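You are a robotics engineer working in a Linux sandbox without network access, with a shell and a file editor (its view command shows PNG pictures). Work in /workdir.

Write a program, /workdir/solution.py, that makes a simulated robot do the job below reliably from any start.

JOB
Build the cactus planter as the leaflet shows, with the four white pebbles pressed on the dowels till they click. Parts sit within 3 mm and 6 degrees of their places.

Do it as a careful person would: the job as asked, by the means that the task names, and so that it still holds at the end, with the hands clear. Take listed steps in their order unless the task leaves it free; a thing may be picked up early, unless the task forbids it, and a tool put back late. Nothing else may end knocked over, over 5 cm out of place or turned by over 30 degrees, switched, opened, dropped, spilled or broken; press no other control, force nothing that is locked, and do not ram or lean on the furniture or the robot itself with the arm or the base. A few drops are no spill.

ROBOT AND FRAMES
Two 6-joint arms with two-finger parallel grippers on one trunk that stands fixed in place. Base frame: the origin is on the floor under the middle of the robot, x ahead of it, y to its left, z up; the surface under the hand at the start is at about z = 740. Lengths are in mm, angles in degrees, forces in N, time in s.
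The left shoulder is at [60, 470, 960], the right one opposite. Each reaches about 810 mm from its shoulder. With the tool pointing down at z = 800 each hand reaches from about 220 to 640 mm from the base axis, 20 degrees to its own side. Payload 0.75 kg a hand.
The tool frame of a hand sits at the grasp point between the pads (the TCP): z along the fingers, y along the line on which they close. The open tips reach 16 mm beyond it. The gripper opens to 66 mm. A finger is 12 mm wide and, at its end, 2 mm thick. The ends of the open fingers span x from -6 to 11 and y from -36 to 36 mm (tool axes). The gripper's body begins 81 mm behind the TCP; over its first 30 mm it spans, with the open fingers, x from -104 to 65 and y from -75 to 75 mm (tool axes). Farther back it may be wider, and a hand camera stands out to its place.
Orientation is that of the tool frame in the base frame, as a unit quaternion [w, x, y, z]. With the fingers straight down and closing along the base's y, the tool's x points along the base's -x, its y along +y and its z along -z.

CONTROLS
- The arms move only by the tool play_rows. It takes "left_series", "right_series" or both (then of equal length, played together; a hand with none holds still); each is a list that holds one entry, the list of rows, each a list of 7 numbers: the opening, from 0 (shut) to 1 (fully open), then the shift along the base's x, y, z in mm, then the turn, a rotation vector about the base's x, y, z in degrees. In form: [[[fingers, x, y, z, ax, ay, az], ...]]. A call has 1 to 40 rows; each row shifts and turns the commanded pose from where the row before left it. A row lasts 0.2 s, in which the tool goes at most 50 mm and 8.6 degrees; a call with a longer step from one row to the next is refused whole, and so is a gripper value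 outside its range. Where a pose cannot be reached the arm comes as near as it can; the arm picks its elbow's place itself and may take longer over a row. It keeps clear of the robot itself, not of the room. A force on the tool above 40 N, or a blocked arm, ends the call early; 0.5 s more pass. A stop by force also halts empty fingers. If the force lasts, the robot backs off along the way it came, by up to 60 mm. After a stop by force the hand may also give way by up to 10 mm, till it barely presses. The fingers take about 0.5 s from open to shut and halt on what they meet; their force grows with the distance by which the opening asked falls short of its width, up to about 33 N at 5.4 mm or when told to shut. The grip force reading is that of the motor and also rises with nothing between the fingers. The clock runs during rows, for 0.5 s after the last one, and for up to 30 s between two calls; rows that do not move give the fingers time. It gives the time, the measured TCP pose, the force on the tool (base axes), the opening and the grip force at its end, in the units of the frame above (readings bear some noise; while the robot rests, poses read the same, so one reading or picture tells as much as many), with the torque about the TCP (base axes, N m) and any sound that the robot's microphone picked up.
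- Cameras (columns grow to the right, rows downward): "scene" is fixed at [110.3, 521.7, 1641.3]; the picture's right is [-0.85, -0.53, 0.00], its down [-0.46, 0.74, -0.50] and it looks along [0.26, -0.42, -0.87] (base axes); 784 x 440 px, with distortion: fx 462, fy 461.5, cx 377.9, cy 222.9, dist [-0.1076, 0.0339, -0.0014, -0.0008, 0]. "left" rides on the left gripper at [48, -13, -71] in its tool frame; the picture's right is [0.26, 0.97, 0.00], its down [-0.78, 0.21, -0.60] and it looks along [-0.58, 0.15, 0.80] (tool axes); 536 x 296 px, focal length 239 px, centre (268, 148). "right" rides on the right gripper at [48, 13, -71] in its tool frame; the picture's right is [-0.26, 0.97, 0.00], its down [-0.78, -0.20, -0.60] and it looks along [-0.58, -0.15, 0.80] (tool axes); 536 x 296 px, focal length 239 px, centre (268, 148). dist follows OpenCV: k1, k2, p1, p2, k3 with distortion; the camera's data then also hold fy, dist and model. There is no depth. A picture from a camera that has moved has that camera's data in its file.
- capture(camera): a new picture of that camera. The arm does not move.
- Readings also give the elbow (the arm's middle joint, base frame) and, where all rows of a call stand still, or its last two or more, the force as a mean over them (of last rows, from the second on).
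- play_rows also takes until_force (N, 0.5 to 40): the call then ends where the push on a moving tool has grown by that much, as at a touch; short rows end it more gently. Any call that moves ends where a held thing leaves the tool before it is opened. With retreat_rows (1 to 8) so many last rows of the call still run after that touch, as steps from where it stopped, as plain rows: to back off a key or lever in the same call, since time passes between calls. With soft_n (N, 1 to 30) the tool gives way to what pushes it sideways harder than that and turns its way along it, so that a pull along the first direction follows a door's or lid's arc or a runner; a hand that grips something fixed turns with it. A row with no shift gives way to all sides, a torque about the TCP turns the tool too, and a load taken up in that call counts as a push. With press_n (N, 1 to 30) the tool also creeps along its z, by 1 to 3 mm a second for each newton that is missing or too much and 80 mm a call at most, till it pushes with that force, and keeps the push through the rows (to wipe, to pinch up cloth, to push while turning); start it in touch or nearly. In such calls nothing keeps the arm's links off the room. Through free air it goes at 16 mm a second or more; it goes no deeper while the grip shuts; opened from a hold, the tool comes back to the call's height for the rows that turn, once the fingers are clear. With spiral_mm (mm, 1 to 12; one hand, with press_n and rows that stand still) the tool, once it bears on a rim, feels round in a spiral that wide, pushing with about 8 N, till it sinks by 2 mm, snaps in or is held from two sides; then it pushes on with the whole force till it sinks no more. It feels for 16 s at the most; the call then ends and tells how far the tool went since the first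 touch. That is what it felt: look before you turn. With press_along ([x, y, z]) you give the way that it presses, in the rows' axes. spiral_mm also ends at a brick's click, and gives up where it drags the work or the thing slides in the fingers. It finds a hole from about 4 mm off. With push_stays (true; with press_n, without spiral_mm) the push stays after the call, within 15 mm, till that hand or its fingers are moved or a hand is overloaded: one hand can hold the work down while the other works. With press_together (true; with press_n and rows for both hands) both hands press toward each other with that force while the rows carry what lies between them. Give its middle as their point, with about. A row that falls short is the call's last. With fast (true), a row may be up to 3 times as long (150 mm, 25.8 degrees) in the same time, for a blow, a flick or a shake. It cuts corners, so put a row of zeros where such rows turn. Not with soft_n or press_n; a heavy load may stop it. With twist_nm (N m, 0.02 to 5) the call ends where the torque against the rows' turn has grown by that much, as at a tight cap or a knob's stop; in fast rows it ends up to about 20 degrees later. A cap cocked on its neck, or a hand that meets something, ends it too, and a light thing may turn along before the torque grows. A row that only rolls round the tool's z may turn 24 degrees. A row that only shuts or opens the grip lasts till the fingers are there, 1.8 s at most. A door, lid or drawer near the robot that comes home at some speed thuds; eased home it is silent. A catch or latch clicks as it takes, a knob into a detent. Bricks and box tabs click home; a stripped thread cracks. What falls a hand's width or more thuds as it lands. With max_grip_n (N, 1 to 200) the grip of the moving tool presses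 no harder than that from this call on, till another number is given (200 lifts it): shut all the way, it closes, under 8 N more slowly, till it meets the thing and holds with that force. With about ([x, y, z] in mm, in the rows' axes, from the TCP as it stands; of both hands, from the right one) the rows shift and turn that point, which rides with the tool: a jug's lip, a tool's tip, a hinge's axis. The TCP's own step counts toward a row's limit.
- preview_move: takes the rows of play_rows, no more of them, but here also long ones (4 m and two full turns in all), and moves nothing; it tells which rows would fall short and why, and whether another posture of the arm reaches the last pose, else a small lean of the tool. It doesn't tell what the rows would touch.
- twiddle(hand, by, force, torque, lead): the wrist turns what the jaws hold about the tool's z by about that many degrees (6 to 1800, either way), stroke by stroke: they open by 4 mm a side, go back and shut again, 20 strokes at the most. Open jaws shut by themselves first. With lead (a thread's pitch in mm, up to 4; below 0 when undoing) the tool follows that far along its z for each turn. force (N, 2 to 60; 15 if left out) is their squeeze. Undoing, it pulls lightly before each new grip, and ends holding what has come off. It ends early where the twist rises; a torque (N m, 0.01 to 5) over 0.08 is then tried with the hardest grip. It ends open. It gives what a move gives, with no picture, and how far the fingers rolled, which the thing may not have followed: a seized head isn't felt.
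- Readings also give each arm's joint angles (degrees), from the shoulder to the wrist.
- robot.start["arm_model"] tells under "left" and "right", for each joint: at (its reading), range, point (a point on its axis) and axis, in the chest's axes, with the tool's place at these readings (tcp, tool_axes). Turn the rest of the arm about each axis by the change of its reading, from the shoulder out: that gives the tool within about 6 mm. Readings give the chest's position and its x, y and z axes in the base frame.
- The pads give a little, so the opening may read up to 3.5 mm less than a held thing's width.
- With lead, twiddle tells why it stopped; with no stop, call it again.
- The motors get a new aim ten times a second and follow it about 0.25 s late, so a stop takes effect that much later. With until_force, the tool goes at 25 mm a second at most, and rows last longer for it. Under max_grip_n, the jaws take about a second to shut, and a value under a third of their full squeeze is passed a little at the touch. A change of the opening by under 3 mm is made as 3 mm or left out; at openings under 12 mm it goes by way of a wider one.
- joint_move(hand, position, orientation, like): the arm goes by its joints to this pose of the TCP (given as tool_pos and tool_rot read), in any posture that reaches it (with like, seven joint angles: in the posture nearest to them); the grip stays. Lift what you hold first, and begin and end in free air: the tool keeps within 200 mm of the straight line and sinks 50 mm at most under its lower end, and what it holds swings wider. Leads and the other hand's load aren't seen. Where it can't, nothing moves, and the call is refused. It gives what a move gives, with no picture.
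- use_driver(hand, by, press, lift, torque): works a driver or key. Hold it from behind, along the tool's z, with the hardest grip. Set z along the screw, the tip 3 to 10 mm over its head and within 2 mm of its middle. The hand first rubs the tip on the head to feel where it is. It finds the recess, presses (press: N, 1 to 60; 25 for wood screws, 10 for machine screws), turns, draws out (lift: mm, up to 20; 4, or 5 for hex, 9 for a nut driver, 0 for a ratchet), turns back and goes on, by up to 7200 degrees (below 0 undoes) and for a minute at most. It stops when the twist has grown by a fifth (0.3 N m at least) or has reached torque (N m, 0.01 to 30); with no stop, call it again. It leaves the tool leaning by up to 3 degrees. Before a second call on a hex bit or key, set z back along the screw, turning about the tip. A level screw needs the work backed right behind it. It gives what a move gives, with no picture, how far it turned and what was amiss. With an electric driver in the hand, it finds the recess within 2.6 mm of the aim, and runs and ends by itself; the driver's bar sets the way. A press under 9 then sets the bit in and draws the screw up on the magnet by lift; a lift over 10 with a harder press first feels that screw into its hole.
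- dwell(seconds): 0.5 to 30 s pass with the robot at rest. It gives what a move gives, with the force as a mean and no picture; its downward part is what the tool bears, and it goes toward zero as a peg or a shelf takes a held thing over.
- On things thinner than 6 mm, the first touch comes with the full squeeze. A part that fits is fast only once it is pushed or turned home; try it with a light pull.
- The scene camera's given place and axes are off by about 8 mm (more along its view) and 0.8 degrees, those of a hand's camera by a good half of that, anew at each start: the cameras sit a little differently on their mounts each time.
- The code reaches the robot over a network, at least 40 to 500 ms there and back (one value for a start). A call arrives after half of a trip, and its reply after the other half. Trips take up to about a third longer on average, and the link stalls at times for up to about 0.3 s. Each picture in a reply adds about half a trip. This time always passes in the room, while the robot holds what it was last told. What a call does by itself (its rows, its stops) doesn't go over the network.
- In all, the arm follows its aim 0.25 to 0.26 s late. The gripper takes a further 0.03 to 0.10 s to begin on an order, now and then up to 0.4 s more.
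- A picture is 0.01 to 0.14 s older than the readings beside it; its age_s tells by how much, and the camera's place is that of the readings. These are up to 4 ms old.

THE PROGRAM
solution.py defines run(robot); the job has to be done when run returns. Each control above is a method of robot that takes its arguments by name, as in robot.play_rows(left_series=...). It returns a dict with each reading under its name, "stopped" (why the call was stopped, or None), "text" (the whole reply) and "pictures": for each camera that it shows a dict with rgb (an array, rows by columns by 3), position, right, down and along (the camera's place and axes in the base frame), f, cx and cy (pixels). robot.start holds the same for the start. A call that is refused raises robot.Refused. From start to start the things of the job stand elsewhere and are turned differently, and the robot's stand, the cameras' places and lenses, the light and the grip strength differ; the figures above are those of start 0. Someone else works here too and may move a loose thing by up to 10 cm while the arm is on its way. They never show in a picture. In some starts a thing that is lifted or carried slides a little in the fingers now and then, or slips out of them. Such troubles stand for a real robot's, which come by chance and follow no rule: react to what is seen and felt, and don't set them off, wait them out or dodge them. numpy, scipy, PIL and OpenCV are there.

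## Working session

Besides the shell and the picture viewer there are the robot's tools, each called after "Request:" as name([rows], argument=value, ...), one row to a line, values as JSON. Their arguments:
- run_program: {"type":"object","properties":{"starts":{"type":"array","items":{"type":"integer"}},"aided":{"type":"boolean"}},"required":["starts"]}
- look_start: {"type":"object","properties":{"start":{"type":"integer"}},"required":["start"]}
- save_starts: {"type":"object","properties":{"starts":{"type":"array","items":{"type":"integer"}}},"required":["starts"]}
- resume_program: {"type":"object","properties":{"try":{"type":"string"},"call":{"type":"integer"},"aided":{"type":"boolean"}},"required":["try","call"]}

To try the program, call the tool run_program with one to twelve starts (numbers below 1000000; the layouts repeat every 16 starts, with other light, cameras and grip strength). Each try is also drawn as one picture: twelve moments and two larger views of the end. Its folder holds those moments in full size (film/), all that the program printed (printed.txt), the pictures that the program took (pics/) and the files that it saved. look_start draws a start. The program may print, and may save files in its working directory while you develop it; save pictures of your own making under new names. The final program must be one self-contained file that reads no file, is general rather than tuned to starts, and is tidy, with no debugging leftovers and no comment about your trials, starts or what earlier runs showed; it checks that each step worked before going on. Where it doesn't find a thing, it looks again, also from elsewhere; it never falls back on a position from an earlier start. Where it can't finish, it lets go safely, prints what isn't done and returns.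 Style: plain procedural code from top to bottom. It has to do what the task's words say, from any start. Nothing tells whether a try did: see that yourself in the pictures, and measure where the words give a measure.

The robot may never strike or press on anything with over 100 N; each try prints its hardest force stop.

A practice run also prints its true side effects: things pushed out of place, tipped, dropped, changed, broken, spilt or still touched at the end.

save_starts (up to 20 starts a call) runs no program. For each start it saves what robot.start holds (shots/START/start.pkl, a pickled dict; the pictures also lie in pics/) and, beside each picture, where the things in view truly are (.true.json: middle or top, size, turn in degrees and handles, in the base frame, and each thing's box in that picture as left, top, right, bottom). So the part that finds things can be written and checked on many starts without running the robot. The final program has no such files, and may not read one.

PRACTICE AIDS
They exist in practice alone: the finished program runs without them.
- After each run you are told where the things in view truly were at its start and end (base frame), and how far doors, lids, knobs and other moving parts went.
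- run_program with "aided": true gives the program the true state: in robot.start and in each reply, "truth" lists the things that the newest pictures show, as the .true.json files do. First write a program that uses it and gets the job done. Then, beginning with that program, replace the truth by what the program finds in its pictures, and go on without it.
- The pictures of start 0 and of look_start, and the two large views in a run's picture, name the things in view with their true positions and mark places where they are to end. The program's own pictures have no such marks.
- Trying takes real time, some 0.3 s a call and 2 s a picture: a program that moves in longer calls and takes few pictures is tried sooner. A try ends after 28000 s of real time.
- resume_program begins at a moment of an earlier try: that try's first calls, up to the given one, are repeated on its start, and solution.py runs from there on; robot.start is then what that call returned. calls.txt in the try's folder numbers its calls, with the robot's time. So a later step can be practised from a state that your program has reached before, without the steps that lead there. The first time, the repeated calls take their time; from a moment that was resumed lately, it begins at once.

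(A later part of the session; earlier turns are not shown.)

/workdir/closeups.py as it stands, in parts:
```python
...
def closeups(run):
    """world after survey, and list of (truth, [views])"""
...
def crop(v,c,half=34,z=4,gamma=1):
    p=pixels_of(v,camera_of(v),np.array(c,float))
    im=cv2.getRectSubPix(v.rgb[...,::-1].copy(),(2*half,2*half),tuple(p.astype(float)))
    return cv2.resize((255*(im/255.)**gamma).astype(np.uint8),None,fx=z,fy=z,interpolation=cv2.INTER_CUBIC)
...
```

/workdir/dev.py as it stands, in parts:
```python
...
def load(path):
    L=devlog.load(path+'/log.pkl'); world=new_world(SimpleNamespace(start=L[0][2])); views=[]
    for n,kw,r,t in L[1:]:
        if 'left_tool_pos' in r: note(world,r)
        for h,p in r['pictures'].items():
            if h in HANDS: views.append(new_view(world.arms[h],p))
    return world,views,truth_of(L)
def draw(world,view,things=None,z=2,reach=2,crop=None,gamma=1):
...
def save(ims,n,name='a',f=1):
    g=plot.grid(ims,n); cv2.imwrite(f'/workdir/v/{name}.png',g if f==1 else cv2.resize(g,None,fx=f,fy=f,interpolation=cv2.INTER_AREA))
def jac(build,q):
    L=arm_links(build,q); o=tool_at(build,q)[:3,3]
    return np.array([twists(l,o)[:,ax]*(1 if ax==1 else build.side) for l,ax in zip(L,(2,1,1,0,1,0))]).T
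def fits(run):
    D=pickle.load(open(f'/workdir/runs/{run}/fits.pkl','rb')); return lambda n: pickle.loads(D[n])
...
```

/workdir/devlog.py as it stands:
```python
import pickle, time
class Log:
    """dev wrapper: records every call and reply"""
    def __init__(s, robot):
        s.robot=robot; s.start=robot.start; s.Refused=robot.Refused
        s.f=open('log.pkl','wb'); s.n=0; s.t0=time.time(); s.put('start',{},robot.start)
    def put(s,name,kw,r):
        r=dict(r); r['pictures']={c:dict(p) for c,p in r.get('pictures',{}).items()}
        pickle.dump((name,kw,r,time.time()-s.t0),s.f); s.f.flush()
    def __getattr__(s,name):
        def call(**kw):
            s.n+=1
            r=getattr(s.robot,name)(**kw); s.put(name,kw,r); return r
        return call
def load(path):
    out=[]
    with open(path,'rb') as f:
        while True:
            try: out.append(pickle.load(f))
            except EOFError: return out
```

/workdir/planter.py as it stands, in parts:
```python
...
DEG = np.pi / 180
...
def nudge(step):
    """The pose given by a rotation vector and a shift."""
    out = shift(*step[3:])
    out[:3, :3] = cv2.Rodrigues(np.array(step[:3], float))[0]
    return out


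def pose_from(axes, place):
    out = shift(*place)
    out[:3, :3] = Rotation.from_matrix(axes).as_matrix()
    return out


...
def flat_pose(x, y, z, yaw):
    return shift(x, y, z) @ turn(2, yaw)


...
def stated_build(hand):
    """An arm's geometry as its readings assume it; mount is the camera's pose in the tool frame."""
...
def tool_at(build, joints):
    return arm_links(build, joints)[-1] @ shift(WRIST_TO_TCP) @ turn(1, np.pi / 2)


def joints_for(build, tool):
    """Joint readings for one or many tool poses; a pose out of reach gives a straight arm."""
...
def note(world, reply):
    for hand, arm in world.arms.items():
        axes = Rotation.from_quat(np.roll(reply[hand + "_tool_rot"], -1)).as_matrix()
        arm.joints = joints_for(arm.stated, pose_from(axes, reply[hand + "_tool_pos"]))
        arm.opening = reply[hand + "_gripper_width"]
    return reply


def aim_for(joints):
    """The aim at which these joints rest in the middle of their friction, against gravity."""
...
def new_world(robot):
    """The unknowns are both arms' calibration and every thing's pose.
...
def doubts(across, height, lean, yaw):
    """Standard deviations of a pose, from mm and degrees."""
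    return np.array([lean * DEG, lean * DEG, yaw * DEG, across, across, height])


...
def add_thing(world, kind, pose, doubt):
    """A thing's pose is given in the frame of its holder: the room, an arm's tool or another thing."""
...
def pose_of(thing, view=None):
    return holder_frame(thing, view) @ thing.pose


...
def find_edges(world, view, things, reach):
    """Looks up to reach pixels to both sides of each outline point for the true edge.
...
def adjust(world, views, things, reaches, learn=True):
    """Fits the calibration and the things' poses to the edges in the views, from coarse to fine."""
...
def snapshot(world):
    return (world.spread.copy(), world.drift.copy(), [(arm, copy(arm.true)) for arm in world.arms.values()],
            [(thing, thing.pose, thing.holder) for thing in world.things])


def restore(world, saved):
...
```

View /workdir/v/a.png

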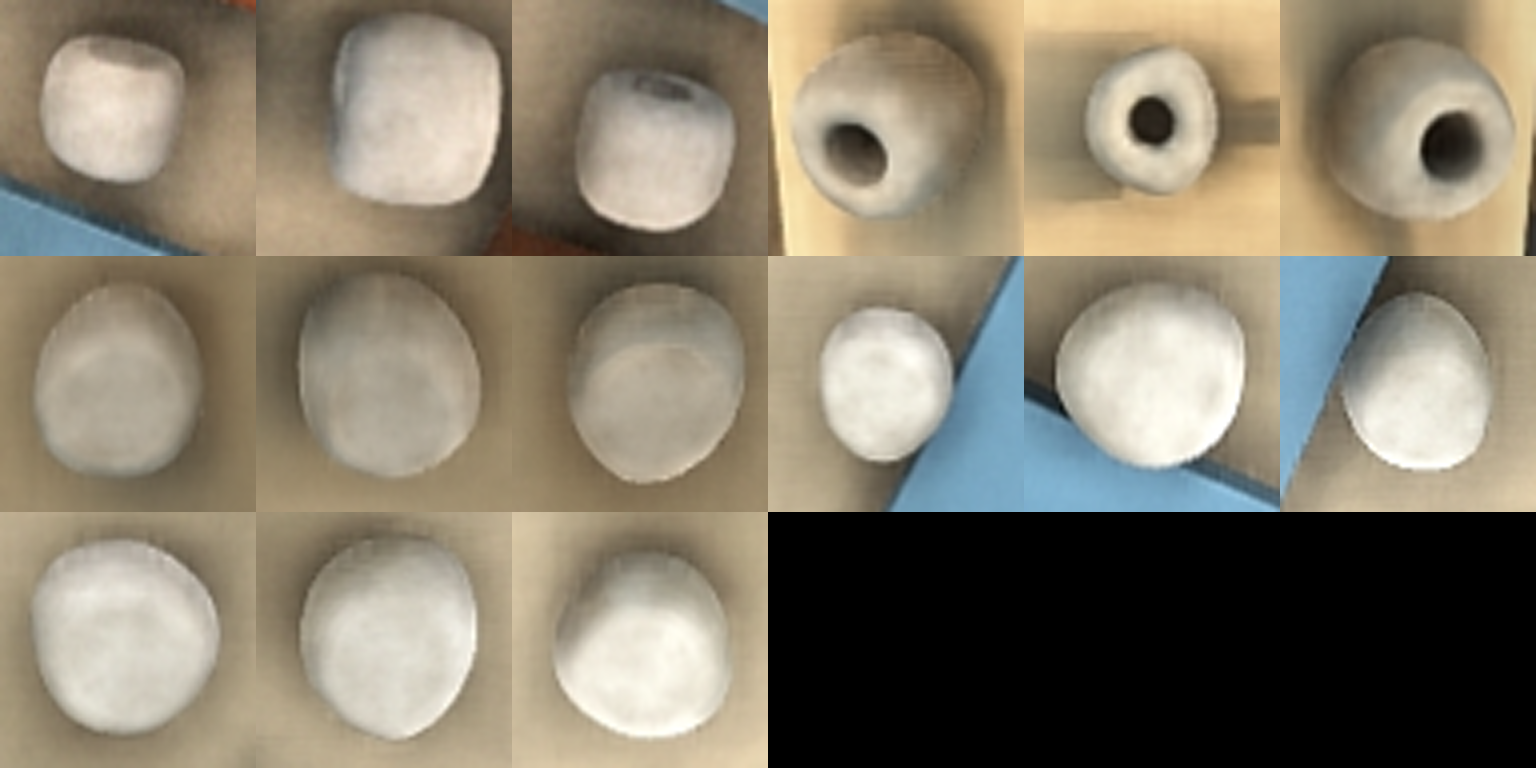

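```bash
cd /workdir && cat > t4.py <<'E'
from closeups import *
import planter
planter.say=lambda *a:None
rows=[];names=[]
for s in (48,51,53,54,58,59):
    w,C=closeups(f'020_start{s}')
    for t,vs in C:
        if t['name']!='pebble finial' or t['tilt']>1 or len(vs)<2: continue
        w.things=[x for x in w.things if not(x.kind=='pebble')]
        p=add_thing(w,'pebble',flat_pose(*t['centre'][:2],t['foot_top_z'][0]+10,t['yaw']*DEG),doubts(2,.1,.01,.01))
        sv=snapshot(w); adjust(w,vs,[p],[5,3.9,3],learn=False)
        d=p.pose[:2,3]-t['centre'][:2]
        R=[]
        for v in vs:
            e=find_edges(w,v,[p],3.9); k=e.trust>.5
            R.append(np.c_[np.arctan2(e.local[k,1],e.local[k,0])/DEG,e.local[k,2],e.off[k]/e.scale[k]])
        R=np.vstack(R); th=R[:,0]*DEG; m=abs(R[:,1])<9
        A=np.c_[np.ones(len(th)),R[:,1]/10,np.array([f(k*th) for k in (2,3,4,5) for f in (np.cos,np.sin)]).T]
        c=np.linalg.lstsq(A[m],R[m,2],rcond=None)[0]
        print(s,t['centre'],len(vs),m.sum(),c,'res',np.std(R[m,2]-A[m]@c).round(2),'d',p.pose[:2,:2].T@d)
        restore(w,sv)
E
python t4.py
```

```text
48 [466.0, -447.0, 750.0] 3 76 [ 0.22  0.75 -0.53  0.35 -0.8  -1.05  0.57 -0.68  0.1   0.33] res 0.76 d [-1.02 -0.94]
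48 [541.0, -375.0, 750.0] 3 106 [-0.27  0.22  0.02  0.21  0.48 -0.47 -0.59 -0.13  0.01 -0.16] res 1.09 d [-1.91  0.27]
48 [386.0, -315.0, 758.0] 3 107 [ 0.26  0.3   0.5  -0.04 -0.06  0.36  0.   -0.02 -0.04  0.09] res 0.21 d [-2.5  -1.62]
48 [343.0, 95.0, 750.0] 3 116 [-0.   -0.12  0.52  0.22  0.02  0.23  0.04  0.12 -0.21  0.07] res 0.57 d [-1.92  1.84]
51 [319.0, -8.0, 750.0] 3 126 [-0.24  0.11  0.04  0.22 -0.24  0.14 -0.21  0.13 -0.35 -0.13] res 0.52 d [-1.52 -0.88]
51 [499.0, 25.0, 750.0] 3 111 [-0.4   0.53  0.21  0.11  0.37 -0.02 -0.22  0.24  0.06 -0.09] res 0.69 d [2.14 0.87]
51 [374.0, 126.0, 750.0] 3 127 [ 0.01 -0.16  0.1  -0.22 -0.29  0.38 -0.12 -0.09 -0.17  0.06] res 0.44 d [0.45 2.08]
51 [347.0, 193.0, 750.0] 3 128 [-0.13 -0.03  0.07  0.18 -0.36  0.17 -0.01 -0.07 -0.24  0.01] res 0.37 d [-1.79 -0.74]
53 [363.0, -482.0, 750.0] 3 121 [ 0.06  0.69  0.31 -0.03  0.05  0.37 -0.03 -0.03 -0.02  0.11] res 0.23 d [-0.91  0.01]
53 [438.0, -460.0, 750.0] 3 129 [ 0.12  0.44  0.51 -0.08 -0.11  0.32  0.08  0.08 -0.02  0.08] res 0.46 d [ 0.37 -1.01]
53 [623.0, -430.0, 750.0] 3 123 [-0.05  0.24  0.31  0.14  0.    0.4   0.17  0.23 -0.02  0.25] res 0.46 d [0.96 1.03]
53 [430.0, -48.0, 750.0] 3 120 [-0.03  0.45  0.77 -0.11 -0.01  0.3  -0.02  0.02 -0.09  0.11] res 0.45 d [ 1.24 -0.08]
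54 [320.0, -160.0, 750.0] 3 125 [ 0.07  0.29  0.31  0.05  0.08  0.5   0.03 -0.06 -0.05  0.16] res 0.3 d [-0.48  0.34]
54 [308.0, -84.0, 750.0] 3 127 [ 0.15 -0.01  0.48  0.03 -0.03  0.36  0.03 -0.04 -0.11  0.05] res 0.35 d [ 0.09 -0.13]
54 [426.0, -64.0, 750.0] 3 126 [ 0.04  0.07  0.22  0.01  0.04  0.15 -0.01  0.    0.    0.01] res 0.49 d [0.32 0.35]
58 [342.0, -72.0, 750.0] 3 125 [-0.13  0.41  0.13 -0.29 -0.13  0.35 -0.01 -0.14 -0.08  0.08] res 0.48 d [-2.46  1.59]
58 [685.0, 8.0, 750.0] 2 41 [ 2.14 -0.16 -2.77  0.38  1.01 -0.07  1.04 -0.85 -0.82  0.83] res 0.39 d [3.14 0.76]
58 [435.0, -11.0, 750.0] 3 118 [-0.04  0.06  0.24 -0.17  0.35 -0.12  0.13 -0.12  0.15  0.09] res 0.72 d [ 2.23 -1.9 ]
59 [626.0, -518.0, 750.0] 3 124 [-0.22  0.24  0.73 -0.28  0.17  0.32  0.17  0.17 -0.06  0.17] res 0.51 d [-0.07 -0.63]
59 [606.0, -295.0, 750.0] 3 126 [-0.04  0.11  0.4   0.11  0.09  0.19  0.01 -0.11  0.02 -0.05] res 0.6 d [-0.39  0.75]
59 [351.0, -30.0, 750.0] 3 117 [-0.11  0.13  0.26  0.29 -0.32  0.35 -0.05 -0.03 -0.1   0.15] res 0.44 d [ 0.57 -0.91]
```

```bash
cd /workdir && cat t2.py; python - <<'E'
from dev import *
L=devlog.load('runs/019_start46/log.pkl')
b=stated_build('right')
def q(r): return joints_for(b,pose_from(Rotation.from_quat(np.roll(r['right_tool_rot'],-1)).as_matrix(),r['right_tool_pos']))
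prev=None
for i in list(range(466-316,484-316))+list(range(490-316,508-316)):
    n,kw,r,t=L[i]
    if 'right_tool_pos' not in r: continue
    Q=q(r)
    if prev is not None and n=='play_rows':
        rows=np.array(kw['right_series'][0]); T=tool_at(b,prev); 
        for row in rows:
            p=T[:3,3]+row[1:4]; T=nudge(np.r_[row[4:]*DEG,0,0,0])@T; T[:3,3]=p
        print(i+316,len(rows),'cmd',(joints_for(b,T)-prev)/DEG,'got',(Q-prev)/DEG, 'dxyz cmd',T[:3,3]-tool_at(b,prev)[:3,3],'got',tool_at(b,Q)[:3,3]-tool_at(b,prev)[:3,3])
    elif prev is not None: print(i+316,n,'got',(Q-prev)/DEG)
    prev=Q
E
```

```text
from dev import *
import sys
def steps(path):
    L=devlog.load(path+'/log.pkl'); world=new_world(SimpleNamespace(start=L[0][2])); cmd={}; out=[]
    for i,(n,kw,r,t) in enumerate(L[1:],1):
        if n=='joint_move':
            cmd[kw['hand']]=pose_from(Rotation.from_quat(np.roll(kw['orientation'],-1)).as_matrix(),kw['position'])
        if n=='play_rows':
            h=[k for k in kw if k.endswith('series')][0][:-7]; rows=kw[h+'_series'][0]; arm=world.arms[h]
            a0=joints_for(arm.stated,cmd[h]); q0=arm.joints
            for row in rows:
                c=cmd[h].copy(); c[:3,:3]=Rotation.from_rotvec(np.array(row[4:])*DEG).as_matrix()@c[:3,:3]; c[:3,3]+=row[1:4]; cmd[h]=c
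            note(world,r); out.append((i,h,len(rows),a0/DEG,joints_for(arm.stated,cmd[h])/DEG,q0/DEG,arm.joints/DEG,r['time'],tool_at(arm.stated,arm.joints)[:3,3],cmd[h][:3,3]))
        elif 'left_tool_pos' in r: note(world,r)
    return out
if __name__=='__main__':
  for i,h,n,a0,a1,q0,q1,t,p,c in steps('runs/'+sys.argv[1]):
    if int(sys.argv[2])<=i<=int(sys.argv[3]): print(i,n,'cmd',' '.join('%5.2f'%x for x in a1-a0),'| got',' '.join('%5.2f'%x for x in q1-q0),'| a-q',' '.join('%5.2f'%x for x in a1-aim_for(q1*DEG)/DEG))
468 3 cmd [ 0.    0.58 -0.04  0.17 -0.24 -0.15] got [ 0.06  0.72 -0.17  0.04  0.18  0.17] dxyz cmd [-0.4   0.38 -5.19] got [-1.2 -0.3 -5.8]
469 3 cmd [ 0.   -0.01 -0.   -0.09 -0.36 -0.18] got [-0.04  0.08 -0.13  0.13 -0.71 -0.09] dxyz cmd [1.08 0.73 0.06] got [ 2.   2.2 -0.1]
470 3 cmd [ 0.    0.    0.   -0.12  0.21 -0.16] got [ 0.03 -0.02  0.05 -0.33  0.6  -0.22] dxyz cmd [-0.24 -0.81 -0.03] got [-1.  -2.2 -0.1]
471 3 cmd [-0.   -0.   -0.    0.07 -0.23  0.02] got [ 0.02  0.07 -0.08  0.06 -0.66 -0.01] dxyz cmd [0.41 0.75 0.05] got [ 1.5  2.1 -0.3]
472 3 cmd [-0.    0.    0.   -0.    0.26  0.05] got [-0.02 -0.05  0.11  0.11  0.58  0.07] dxyz cmd [-0.63 -0.68 -0.03] got [-1.8 -1.7 -0.1]
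473 3 cmd [ 0.   -0.   -0.   -0.04 -0.22 -0.02] got [ 0.03 -0.01  0.04 -0.03 -0.76  0.03] dxyz cmd [0.63 0.46 0.04] got [ 1.6  1.9 -0.1]
474 3 cmd [ 0.    0.    0.   -0.06  0.28 -0.01] got [-0.01  0.05  0.04 -0.16  0.5  -0.07] dxyz cmd [-0.53 -0.85 -0.03] got [-1.  -1.9 -0.7]
475 dwell got [ 0.   -0.02  0.07  0.   -0.04 -0.  ]
476 5 cmd [-0.    0.68 -0.06  0.06 -0.51  0.03] got [ 0.    0.14  0.07  0.02 -0.63 -0.01] dxyz cmd [ 0.42  0.72 -5.98] got [ 1.   1.2 -1.7]
477 5 cmd [-0.    0.67 -0.04  0.04 -0.24  0.04] got [-0.03  1.07 -0.08  0.19  0.13  0.01] dxyz cmd [-0.25 -0.09 -6.02] got [-1.7 -1.3 -9.5]
478 dwell got [-0.    0.02 -0.06 -0.    0.04  0.  ]
479 7 cmd [-0.    1.34 -0.11 -0.05 -1.17  0.  ] got [ 0.    0.92  0.08 -0.21 -1.29  0.04] dxyz cmd [  1.35   1.17 -11.97] got [ 2.   1.1 -9. ]
480 7 cmd [-0.    1.33 -0.08  0.1  -0.82 -0.03] got [ 0.03  0.83 -0.01  0.03 -0.66 -0.  ] dxyz cmd [ -0.04   0.38 -12.03] got [ 0.1  0.6 -7.7]
481 7 cmd [-0.    1.31 -0.04  0.03 -0.83  0.01] got [-0.12  0.3  -0.49  0.17  0.16 -0.06] dxyz cmd [ -0.12   0.   -12.04] got [ 1.3  0.6 -0.4]
482 dwell got [-0.01  0.05 -0.08  0.    0.03  0.12]
490 7 cmd [-0.02  3.49 -0.45  0.04 -1.49  0.59] got [ 0.05 -3.77 -0.21  0.14  2.97 -0.04] dxyz cmd [ -0.91  -1.05 -30.46] got [-1.9 -0.6 36.2]
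492 3 cmd [ 0.    0.62 -0.04  0.14 -0.03 -0.1 ] got [-0.02  0.1   0.34  0.1  -0.37 -0.06] dxyz cmd [-0.85 -0.2  -5.47] got [-0.5 -0.3 -2.6]
493 3 cmd [ 0.    0.37 -0.02 -0.08 -0.18 -0.09] got [ 0.03  0.4   0.32 -0.25 -0.19  0.09] dxyz cmd [ 0.24 -0.12 -3.34] got [-0.7 -1.6 -5.3]
494 3 cmd [ 0.   -0.01 -0.    0.05 -0.3  -0.12] got [ 0.02  0.26 -0.05  0.   -0.22  0.02] dxyz cmd [0.59 0.91 0.05] got [ 0.2  0.5 -2.2]
495 3 cmd [ 0.   -0.   -0.    0.02 -0.22 -0.11] got [-0.03 -0.07 -0.03  0.06 -0.56 -0.05] dxyz cmd [0.49 0.63 0.04] got [1.6 1.6 0.8]
496 3 cmd [ 0.    0.    0.    0.02  0.22 -0.1 ] got [ 0.    0.25 -0.37  0.13  0.93 -0.36] dxyz cmd [-0.61 -0.52 -0.02] got [-1.6 -1.  -0.4]
497 3 cmd [-0.   -0.   -0.   -0.07 -0.18  0.15] got [ 0.03 -0.06  0.34 -0.1  -0.92  0.15] dxyz cmd [0.61 0.3  0.03] got [ 1.2  1.1 -1.2]
498 3 cmd [-0.    0.    0.   -0.04  0.17  0.07] got [-0.03  0.07 -0.1   0.05  0.36 -0.16] dxyz cmd [-0.32 -0.52 -0.02] got [-0.5 -0.7 -0.1]
499 dwell got [ 0.   -0.02  0.07  0.   -0.04 -0.  ]
500 5 cmd [-0.    0.68 -0.06 -0.02 -0.4   0.14] got [-0.    0.19 -0.02 -0.02 -0.34  0.34] dxyz cmd [ 0.34  0.22 -6.  ] got [ 0.7  0.6 -1.7]
501 4 cmd [ 0.    0.57 -0.03 -0.01 -0.21 -0.09] got [ 0.04  0.72  0.19 -0.25 -0.37  0.1 ] dxyz cmd [-0.12 -0.18 -5.12] got [-0.4 -1.1 -7.6]
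502 dwell got [ 0.    0.01  0.01  0.   -0.01 -0.  ]
503 7 cmd [ 0.    1.35 -0.11  0.1  -0.94 -0.11] got [ 0.04  1.2  -0.33  0.06 -0.55  0.14] dxyz cmd [  0.41   0.91 -12.  ] got [ 0.3  1.2 -9.5]
504 7 cmd [ 0.    1.33 -0.08 -0.01 -0.88 -0.15] got [-0.08  0.87 -0.48  0.13 -0.17 -0.13] dxyz cmd [  0.32   0.28 -12.01] got [ 1.   0.6 -5.8]
505 7 cmd [ 0.    1.3  -0.03  0.02 -0.8  -0.16] got [-0.01  0.35 -0.51 -0.07  0.25  0.02] dxyz cmd [ -0.2   -0.11 -12.01] got [ 0.9  0.5 -0.8]
506 dwell got [-0.03  0.03 -0.06 -0.    0.03 -0.03]
```

```bash
cd /workdir && cat > t5.py <<'E'
from dev import *
import sys
def steps(path):
    L=devlog.load(path+'/log.pkl'); world=new_world(SimpleNamespace(start=L[0][2])); cmd={}; out=[]
    for i,(n,kw,r,t) in enumerate(L[1:],1):
        if 'left_tool_pos' not in r: continue
        note(world,r)
        if n=='joint_move':
            cmd[kw['hand']]=pose_from(Rotation.from_quat(np.roll(kw['orientation'],-1)).as_matrix(),kw['position'])
        if n=='play_rows':
            h=[k for k in kw if k.endswith('series')][0][:-7]; rows=kw[h+'_series'][0]; arm=world.arms[h]
            if h not in cmd: continue
            for row in rows:
                c=cmd[h].copy(); c[:3,:3]=Rotation.from_rotvec(np.array(row[4:])*DEG).as_matrix()@c[:3,:3]; c[:3,3]+=row[1:4]; cmd[h]=c
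            J=jac(arm.stated,arm.joints); tau=J.T@np.r_[r[h+'_ft_torque'],np.array(r[h+'_ft_force'])/1000]
            out.append((i,h,len(rows),joints_for(arm.stated,cmd[h])/DEG,arm.joints/DEG,tau))
    return out
if __name__=='__main__':
  for i,h,n,a,q,tau in steps('runs/'+sys.argv[1]):
    if int(sys.argv[2])<=i<=int(sys.argv[3]): print(i,n,'a-q',' '.join('%5.2f'%x for x in a-aim_for(q*DEG)/DEG),'| tau',' '.join('%5.2f'%x for x in tau))
E
python t5.py 019_start46 149 215
```

```text
149 8 a-q  0.20 -0.58 -0.58 -0.03  0.03  0.01 | tau -0.34  1.89  1.31 -0.20  0.19 -0.01
150 7 a-q  0.03  0.76 -0.17 -0.02  0.15  0.16 | tau  0.41  1.51  2.11  0.17  1.13 -0.06
152 3 a-q -0.03  0.61  0.00  0.11 -0.29 -0.16 | tau  0.28  1.37  2.31  0.06  1.30  0.03
153 3 a-q  0.01  0.53  0.13 -0.11  0.06 -0.26 | tau -0.28  0.70  1.29 -0.12  0.77 -0.00
154 3 a-q -0.02  0.55  0.08  0.10 -0.32 -0.20 | tau  0.32  1.62  2.81  0.16  1.64  0.10
155 3 a-q -0.04  0.47  0.16  0.11  0.11 -0.17 | tau  0.17  0.03 -0.07  0.03 -0.02 -0.03
156 3 a-q -0.01  0.52  0.05 -0.00 -0.20 -0.19 | tau  0.88  1.24  2.42  0.24  1.46 -0.02
157 3 a-q -0.04  0.53  0.01 -0.01  0.34 -0.24 | tau -0.41  0.16  0.08 -0.15  0.03 -0.01
158 3 a-q -0.04  0.48 -0.03  0.09  0.12 -0.18 | tau  0.17  0.16 -0.77  0.14 -0.73  0.01
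160 5 a-q -0.04  1.01 -0.17  0.13  0.25 -0.14 | tau -0.11  0.33  0.40  0.03  0.24  0.02
161 5 a-q -0.01  0.60 -0.09 -0.03 -0.14 -0.11 | tau  0.45  1.47  2.97  0.12  1.89  0.03
163 7 a-q -0.01  0.96 -0.11  0.14 -0.10 -0.16 | tau -0.83 -0.61  0.05 -0.29  0.40  0.03
164 7 a-q -0.04  1.42 -0.09  0.20 -0.30 -0.18 | tau  0.30 -1.53  1.33  0.10  1.82  0.06
165 7 a-q  0.08  2.41  0.40  0.07 -1.30 -0.12 | tau -0.33 -7.99 -1.13  0.01  2.79  0.05
168 10 a-q -0.10 -0.84 -0.18 -0.02  0.07 -0.14 | tau  0.26  0.81 -1.07  0.05 -1.32  0.03
169 8 a-q  0.24 -1.07  0.17  0.01 -0.17 -0.10 | tau -0.35  1.14 -0.91 -0.09 -1.13  0.05
171 11 a-q -0.12  0.52 -0.05 -0.01  0.17 -0.02 | tau  0.99  1.00  0.51  0.38  0.00  0.01
173 8 a-q  0.06 -1.47  0.64  0.06 -0.37 -0.04 | tau -0.03  1.12 -1.45  0.02 -1.79  0.08
174 7 a-q  0.06  0.39  0.40 -0.17 -0.14  0.23 | tau  0.17 -0.24  0.11  0.13  0.23  0.00
176 3 a-q  0.07  0.89  0.06 -0.13  0.18  0.18 | tau  0.51 -0.78 -0.74  0.19 -0.24  0.06
177 3 a-q  0.05  0.85 -0.26  0.05  0.17  0.00 | tau  0.18  1.04  1.78  0.05  1.02  0.02
178 3 a-q  0.03  0.59 -0.21  0.10  0.08 -0.13 | tau  0.01  0.64  1.57 -0.02  1.12 -0.04
179 3 a-q  0.05  0.65 -0.18  0.07  0.42 -0.19 | tau  0.41  0.21  0.07  0.14  0.02  0.00
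180 3 a-q  0.05  0.41  0.19 -0.04 -0.29  0.06 | tau  0.31  1.17  2.42  0.05  1.53  0.06
181 3 a-q  0.03  0.46 -0.14 -0.01  0.46  0.06 | tau -0.25  0.39 -0.50 -0.03 -0.59  0.06
182 3 a-q  0.06  0.40 -0.04 -0.09  0.27  0.29 | tau  0.00  0.17 -0.42  0.07 -0.46  0.02
184 5 a-q  0.06  0.88 -0.09 -0.10  0.22  0.10 | tau  0.16 -0.23 -0.02  0.10  0.16 -0.04
185 4 a-q  0.02  0.72 -0.27  0.15  0.37 -0.10 | tau -0.17  0.91  1.57 -0.05  0.97 -0.03
187 7 a-q -0.03  0.82  0.05  0.19 -0.06 -0.35 | tau -0.48  0.26  0.94 -0.20  0.72  0.07
188 7 a-q  0.05  1.24  0.53  0.06 -0.80 -0.38 | tau  0.05 -3.23 -0.16 -0.07  1.39  0.07
189 7 a-q  0.06  2.18  1.04  0.16 -1.86 -0.57 | tau -0.21 -8.17 -0.04  0.09  3.68  0.15
192 10 a-q -0.17 -1.23  0.77  0.12 -0.82 -0.07 | tau  0.52  2.42  1.48  0.11  0.12  0.03
193 8 a-q -0.10 -1.21  0.68  0.02 -0.51 -0.45 | tau  0.04  1.38 -0.74  0.09 -1.20  0.07
195 11 a-q -0.08  0.66 -0.11 -0.00  0.08  0.14 | tau -0.31  2.65  3.01 -0.21  2.12 -0.05
197 8 a-q -0.17 -1.46  0.68  0.14 -0.50 -0.41 | tau -0.62  1.75  0.36 -0.28 -0.58  0.03
198 7 a-q -0.15  0.32  0.38  0.08 -0.16 -0.25 | tau -0.81  1.07  1.41 -0.22  0.70  0.04
200 3 a-q -0.16  0.43  0.43  0.10 -0.31 -0.21 | tau  0.13  0.89  1.51 -0.01  0.90  0.02
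201 3 a-q -0.12  0.66  0.25 -0.01  0.07 -0.13 | tau -0.57 -0.52 -0.63 -0.10 -0.26  0.08
202 3 a-q -0.14  0.53  0.21  0.23 -0.30 -0.08 | tau  0.25  1.29  1.87  0.17  0.99  0.03
203 3 a-q -0.14  0.45  0.34  0.17 -0.20 -0.07 | tau  0.14  0.51  1.13  0.01  0.80  0.02
205 5 a-q -0.14  0.32  0.24  0.05 -0.32  0.00 | tau  0.61  1.56  2.11  0.18  1.13  0.05
206 3 a-q -0.10  0.63  0.19 -0.02 -0.11  0.11 | tau  0.05  0.34  1.00  0.09  0.75  0.03
207 3 a-q -0.09  0.30  0.31  0.19 -0.33 -0.13 | tau  0.34  1.39  2.78  0.12  1.71 -0.05
209 7 a-q -0.11  0.13  0.83  0.16 -0.93 -0.23 | tau  0.26  1.70  3.02  0.08  1.87  0.04
210 7 a-q  0.01  1.04  0.69  0.15 -0.99 -0.31 | tau -0.42 -2.70  0.06  0.02  1.41  0.07
211 7 a-q  0.12  2.23  0.77  0.15 -1.66 -0.36 | tau  0.06 -8.76 -2.65  0.18  1.88  0.17
214 10 a-q -0.02 -1.19  0.37 -0.00 -0.26 -0.33 | tau -0.62  1.64 -0.67 -0.08 -1.35  0.11
215 2 a-q  0.01 -0.87  0.53  0.15 -0.36 -0.36 | tau -0.14  0.22 -1.29 -0.00 -1.18  0.03
```

```bash
cd /workdir && python replay.py 019_start46 | tail -1; cat > t4.py <<'E'
from dev import *
import planter
planter.say=lambda *a:None
F=fits('019_start46'); ims=[]
for n in (325,327,334,426,428,435,542,544,551,614,616,623):
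    w,views,a,k=F(n); v=views[0]; t=a[0][0][0]
    ims.append(draw(w,v,[t],z=3,reach=3.9,crop=(pose_of(t,v)[:3,3],190),gamma=.8))
save(ims,4)
E
python t4.py
```

```text
[319, 321, 325, 327, 331, 331, 334, 351, 354, 356, 360, 362, 366, 366, 369, 385, 388, 390, 394, 396, 400, 400, 403, 417, 420, 422, 426, 428, 432, 432, 435, 448, 451, 453, 458, 460, 464, 464, 467, 488, 488, 491, 512, 512, 515, 533, 536, 538, 542, 544, 548, 548, 551, 568, 568, 571, 589, 589, 592, 605, 608, 610, 614, 616, 620, 620, 623, 641, 641, 644, 664, 668, 671, 673, 678, 681, 685, 685, 688, 701]
```

View /workdir/v/a.png

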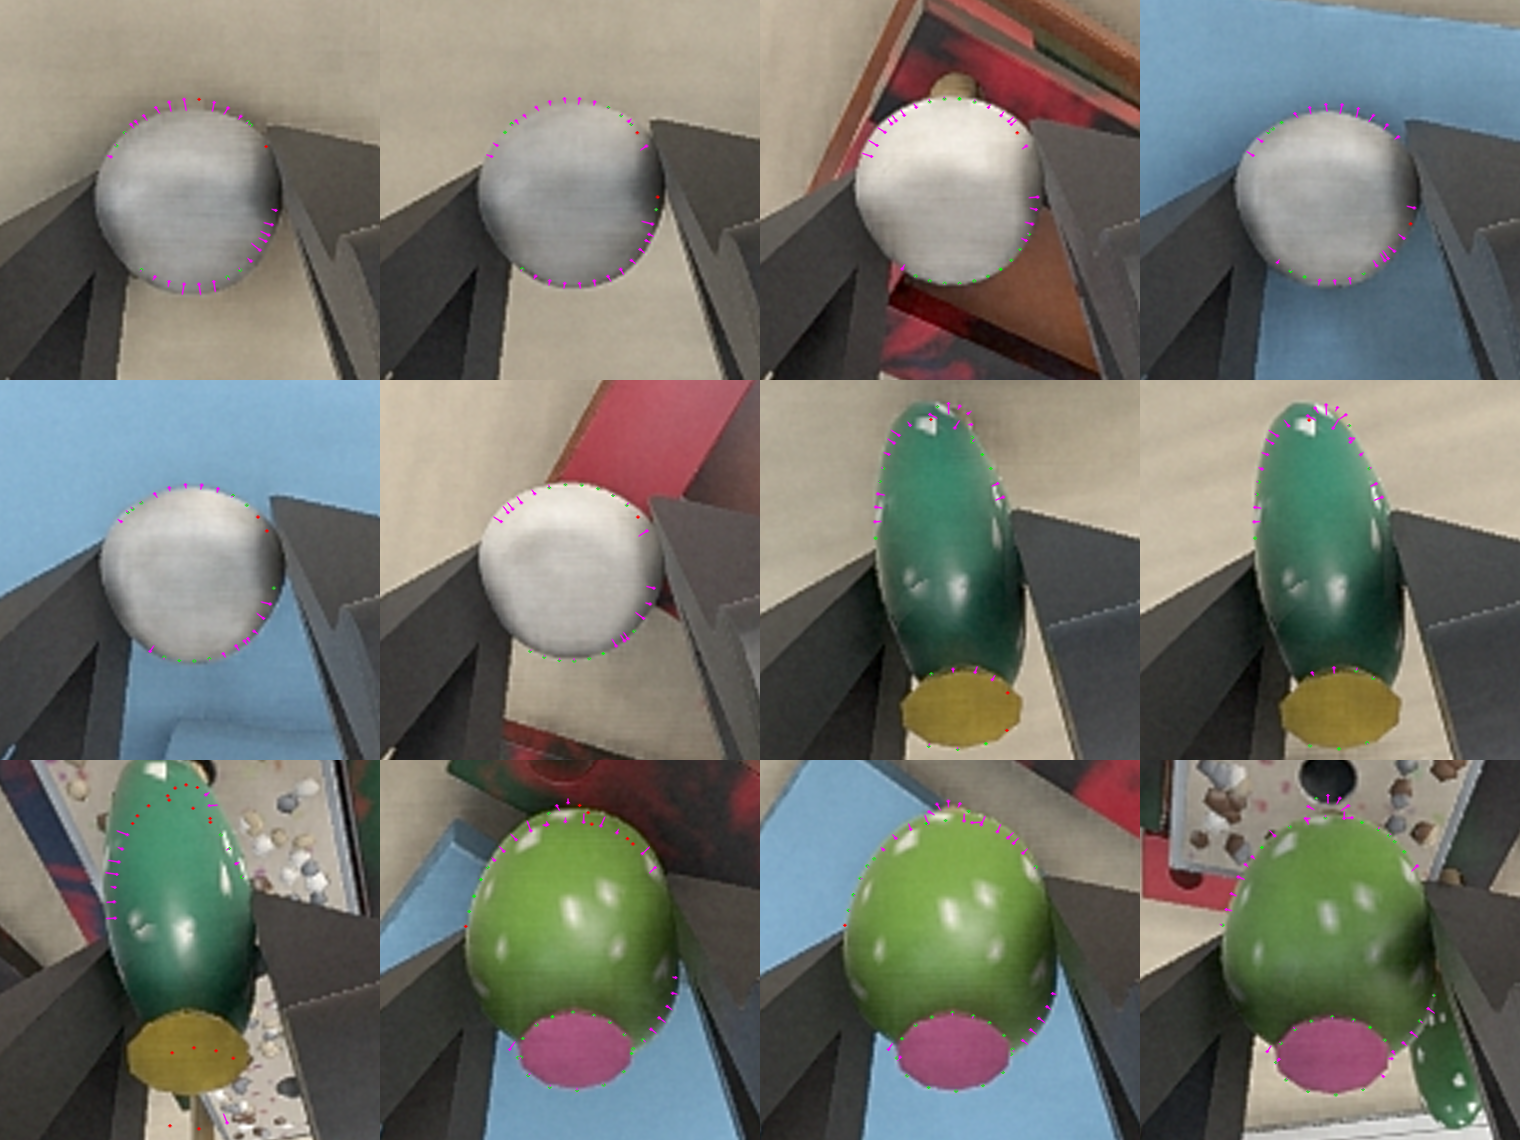

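```bash
cd /workdir && cat > t4.py <<'E'
from closeups import *
ims=[]
for s,names in ((48,'tall flat round'),(53,'round tall'),(51,'flat tall round')):
    w,C=closeups(f'020_start{s}')
    for t,vs in C:
        if t['name'].split()[0] in names.split():
            print(s,t)
            for v in (vs+vs+vs)[:3]: ims.append(crop(v,t['centre'],62,2,.8))
save(ims,6)
E
python t4.py
```

```text
48 {'name': 'round pebble cactus', 'centre': [481.0, -391.0, 765.0], 'size': [32.0, 29.0, 51.0], 'yaw': -102.0, 'tilt': 0, 'foot_top_z': [740.0, 791.0]}
48 {'name': 'flat pebble cactus', 'centre': [255.0, -254.0, 771.0], 'size': [34.0, 18.0, 63.0], 'yaw': -4.0, 'tilt': 0, 'foot_top_z': [740.0, 803.0]}
48 {'name': 'tall pebble cactus', 'centre': [304.0, -15.0, 752.0], 'size': [25.0, 21.0, 71.0], 'yaw': 93.0, 'tilt': 99, 'foot_top_z': [733.0, 771.0]}
53 {'name': 'round pebble cactus', 'centre': [384.0, -193.0, 766.0], 'size': [32.0, 29.0, 51.0], 'yaw': 27.0, 'tilt': 119, 'foot_top_z': [737.0, 795.0]}
53 {'name': 'tall pebble cactus', 'centre': [352.0, -71.0, 775.0], 'size': [25.0, 21.0, 71.0], 'yaw': -173.0, 'tilt': 0, 'foot_top_z': [740.0, 811.0]}
51 {'name': 'tall pebble cactus', 'centre': [588.0, -312.0, 775.0], 'size': [25.0, 21.0, 71.0], 'yaw': -55.0, 'tilt': 0, 'foot_top_z': [740.0, 811.0]}
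51 {'name': 'round pebble cactus', 'centre': [372.0, -231.0, 765.0], 'size': [32.0, 29.0, 51.0], 'yaw': -140.0, 'tilt': 0, 'foot_top_z': [740.0, 791.0]}
51 {'name': 'flat pebble cactus', 'centre': [581.0, -10.0, 771.0], 'size': [34.0, 18.0, 63.0], 'yaw': -79.0, 'tilt': 0, 'foot_top_z': [740.0, 803.0]}
```

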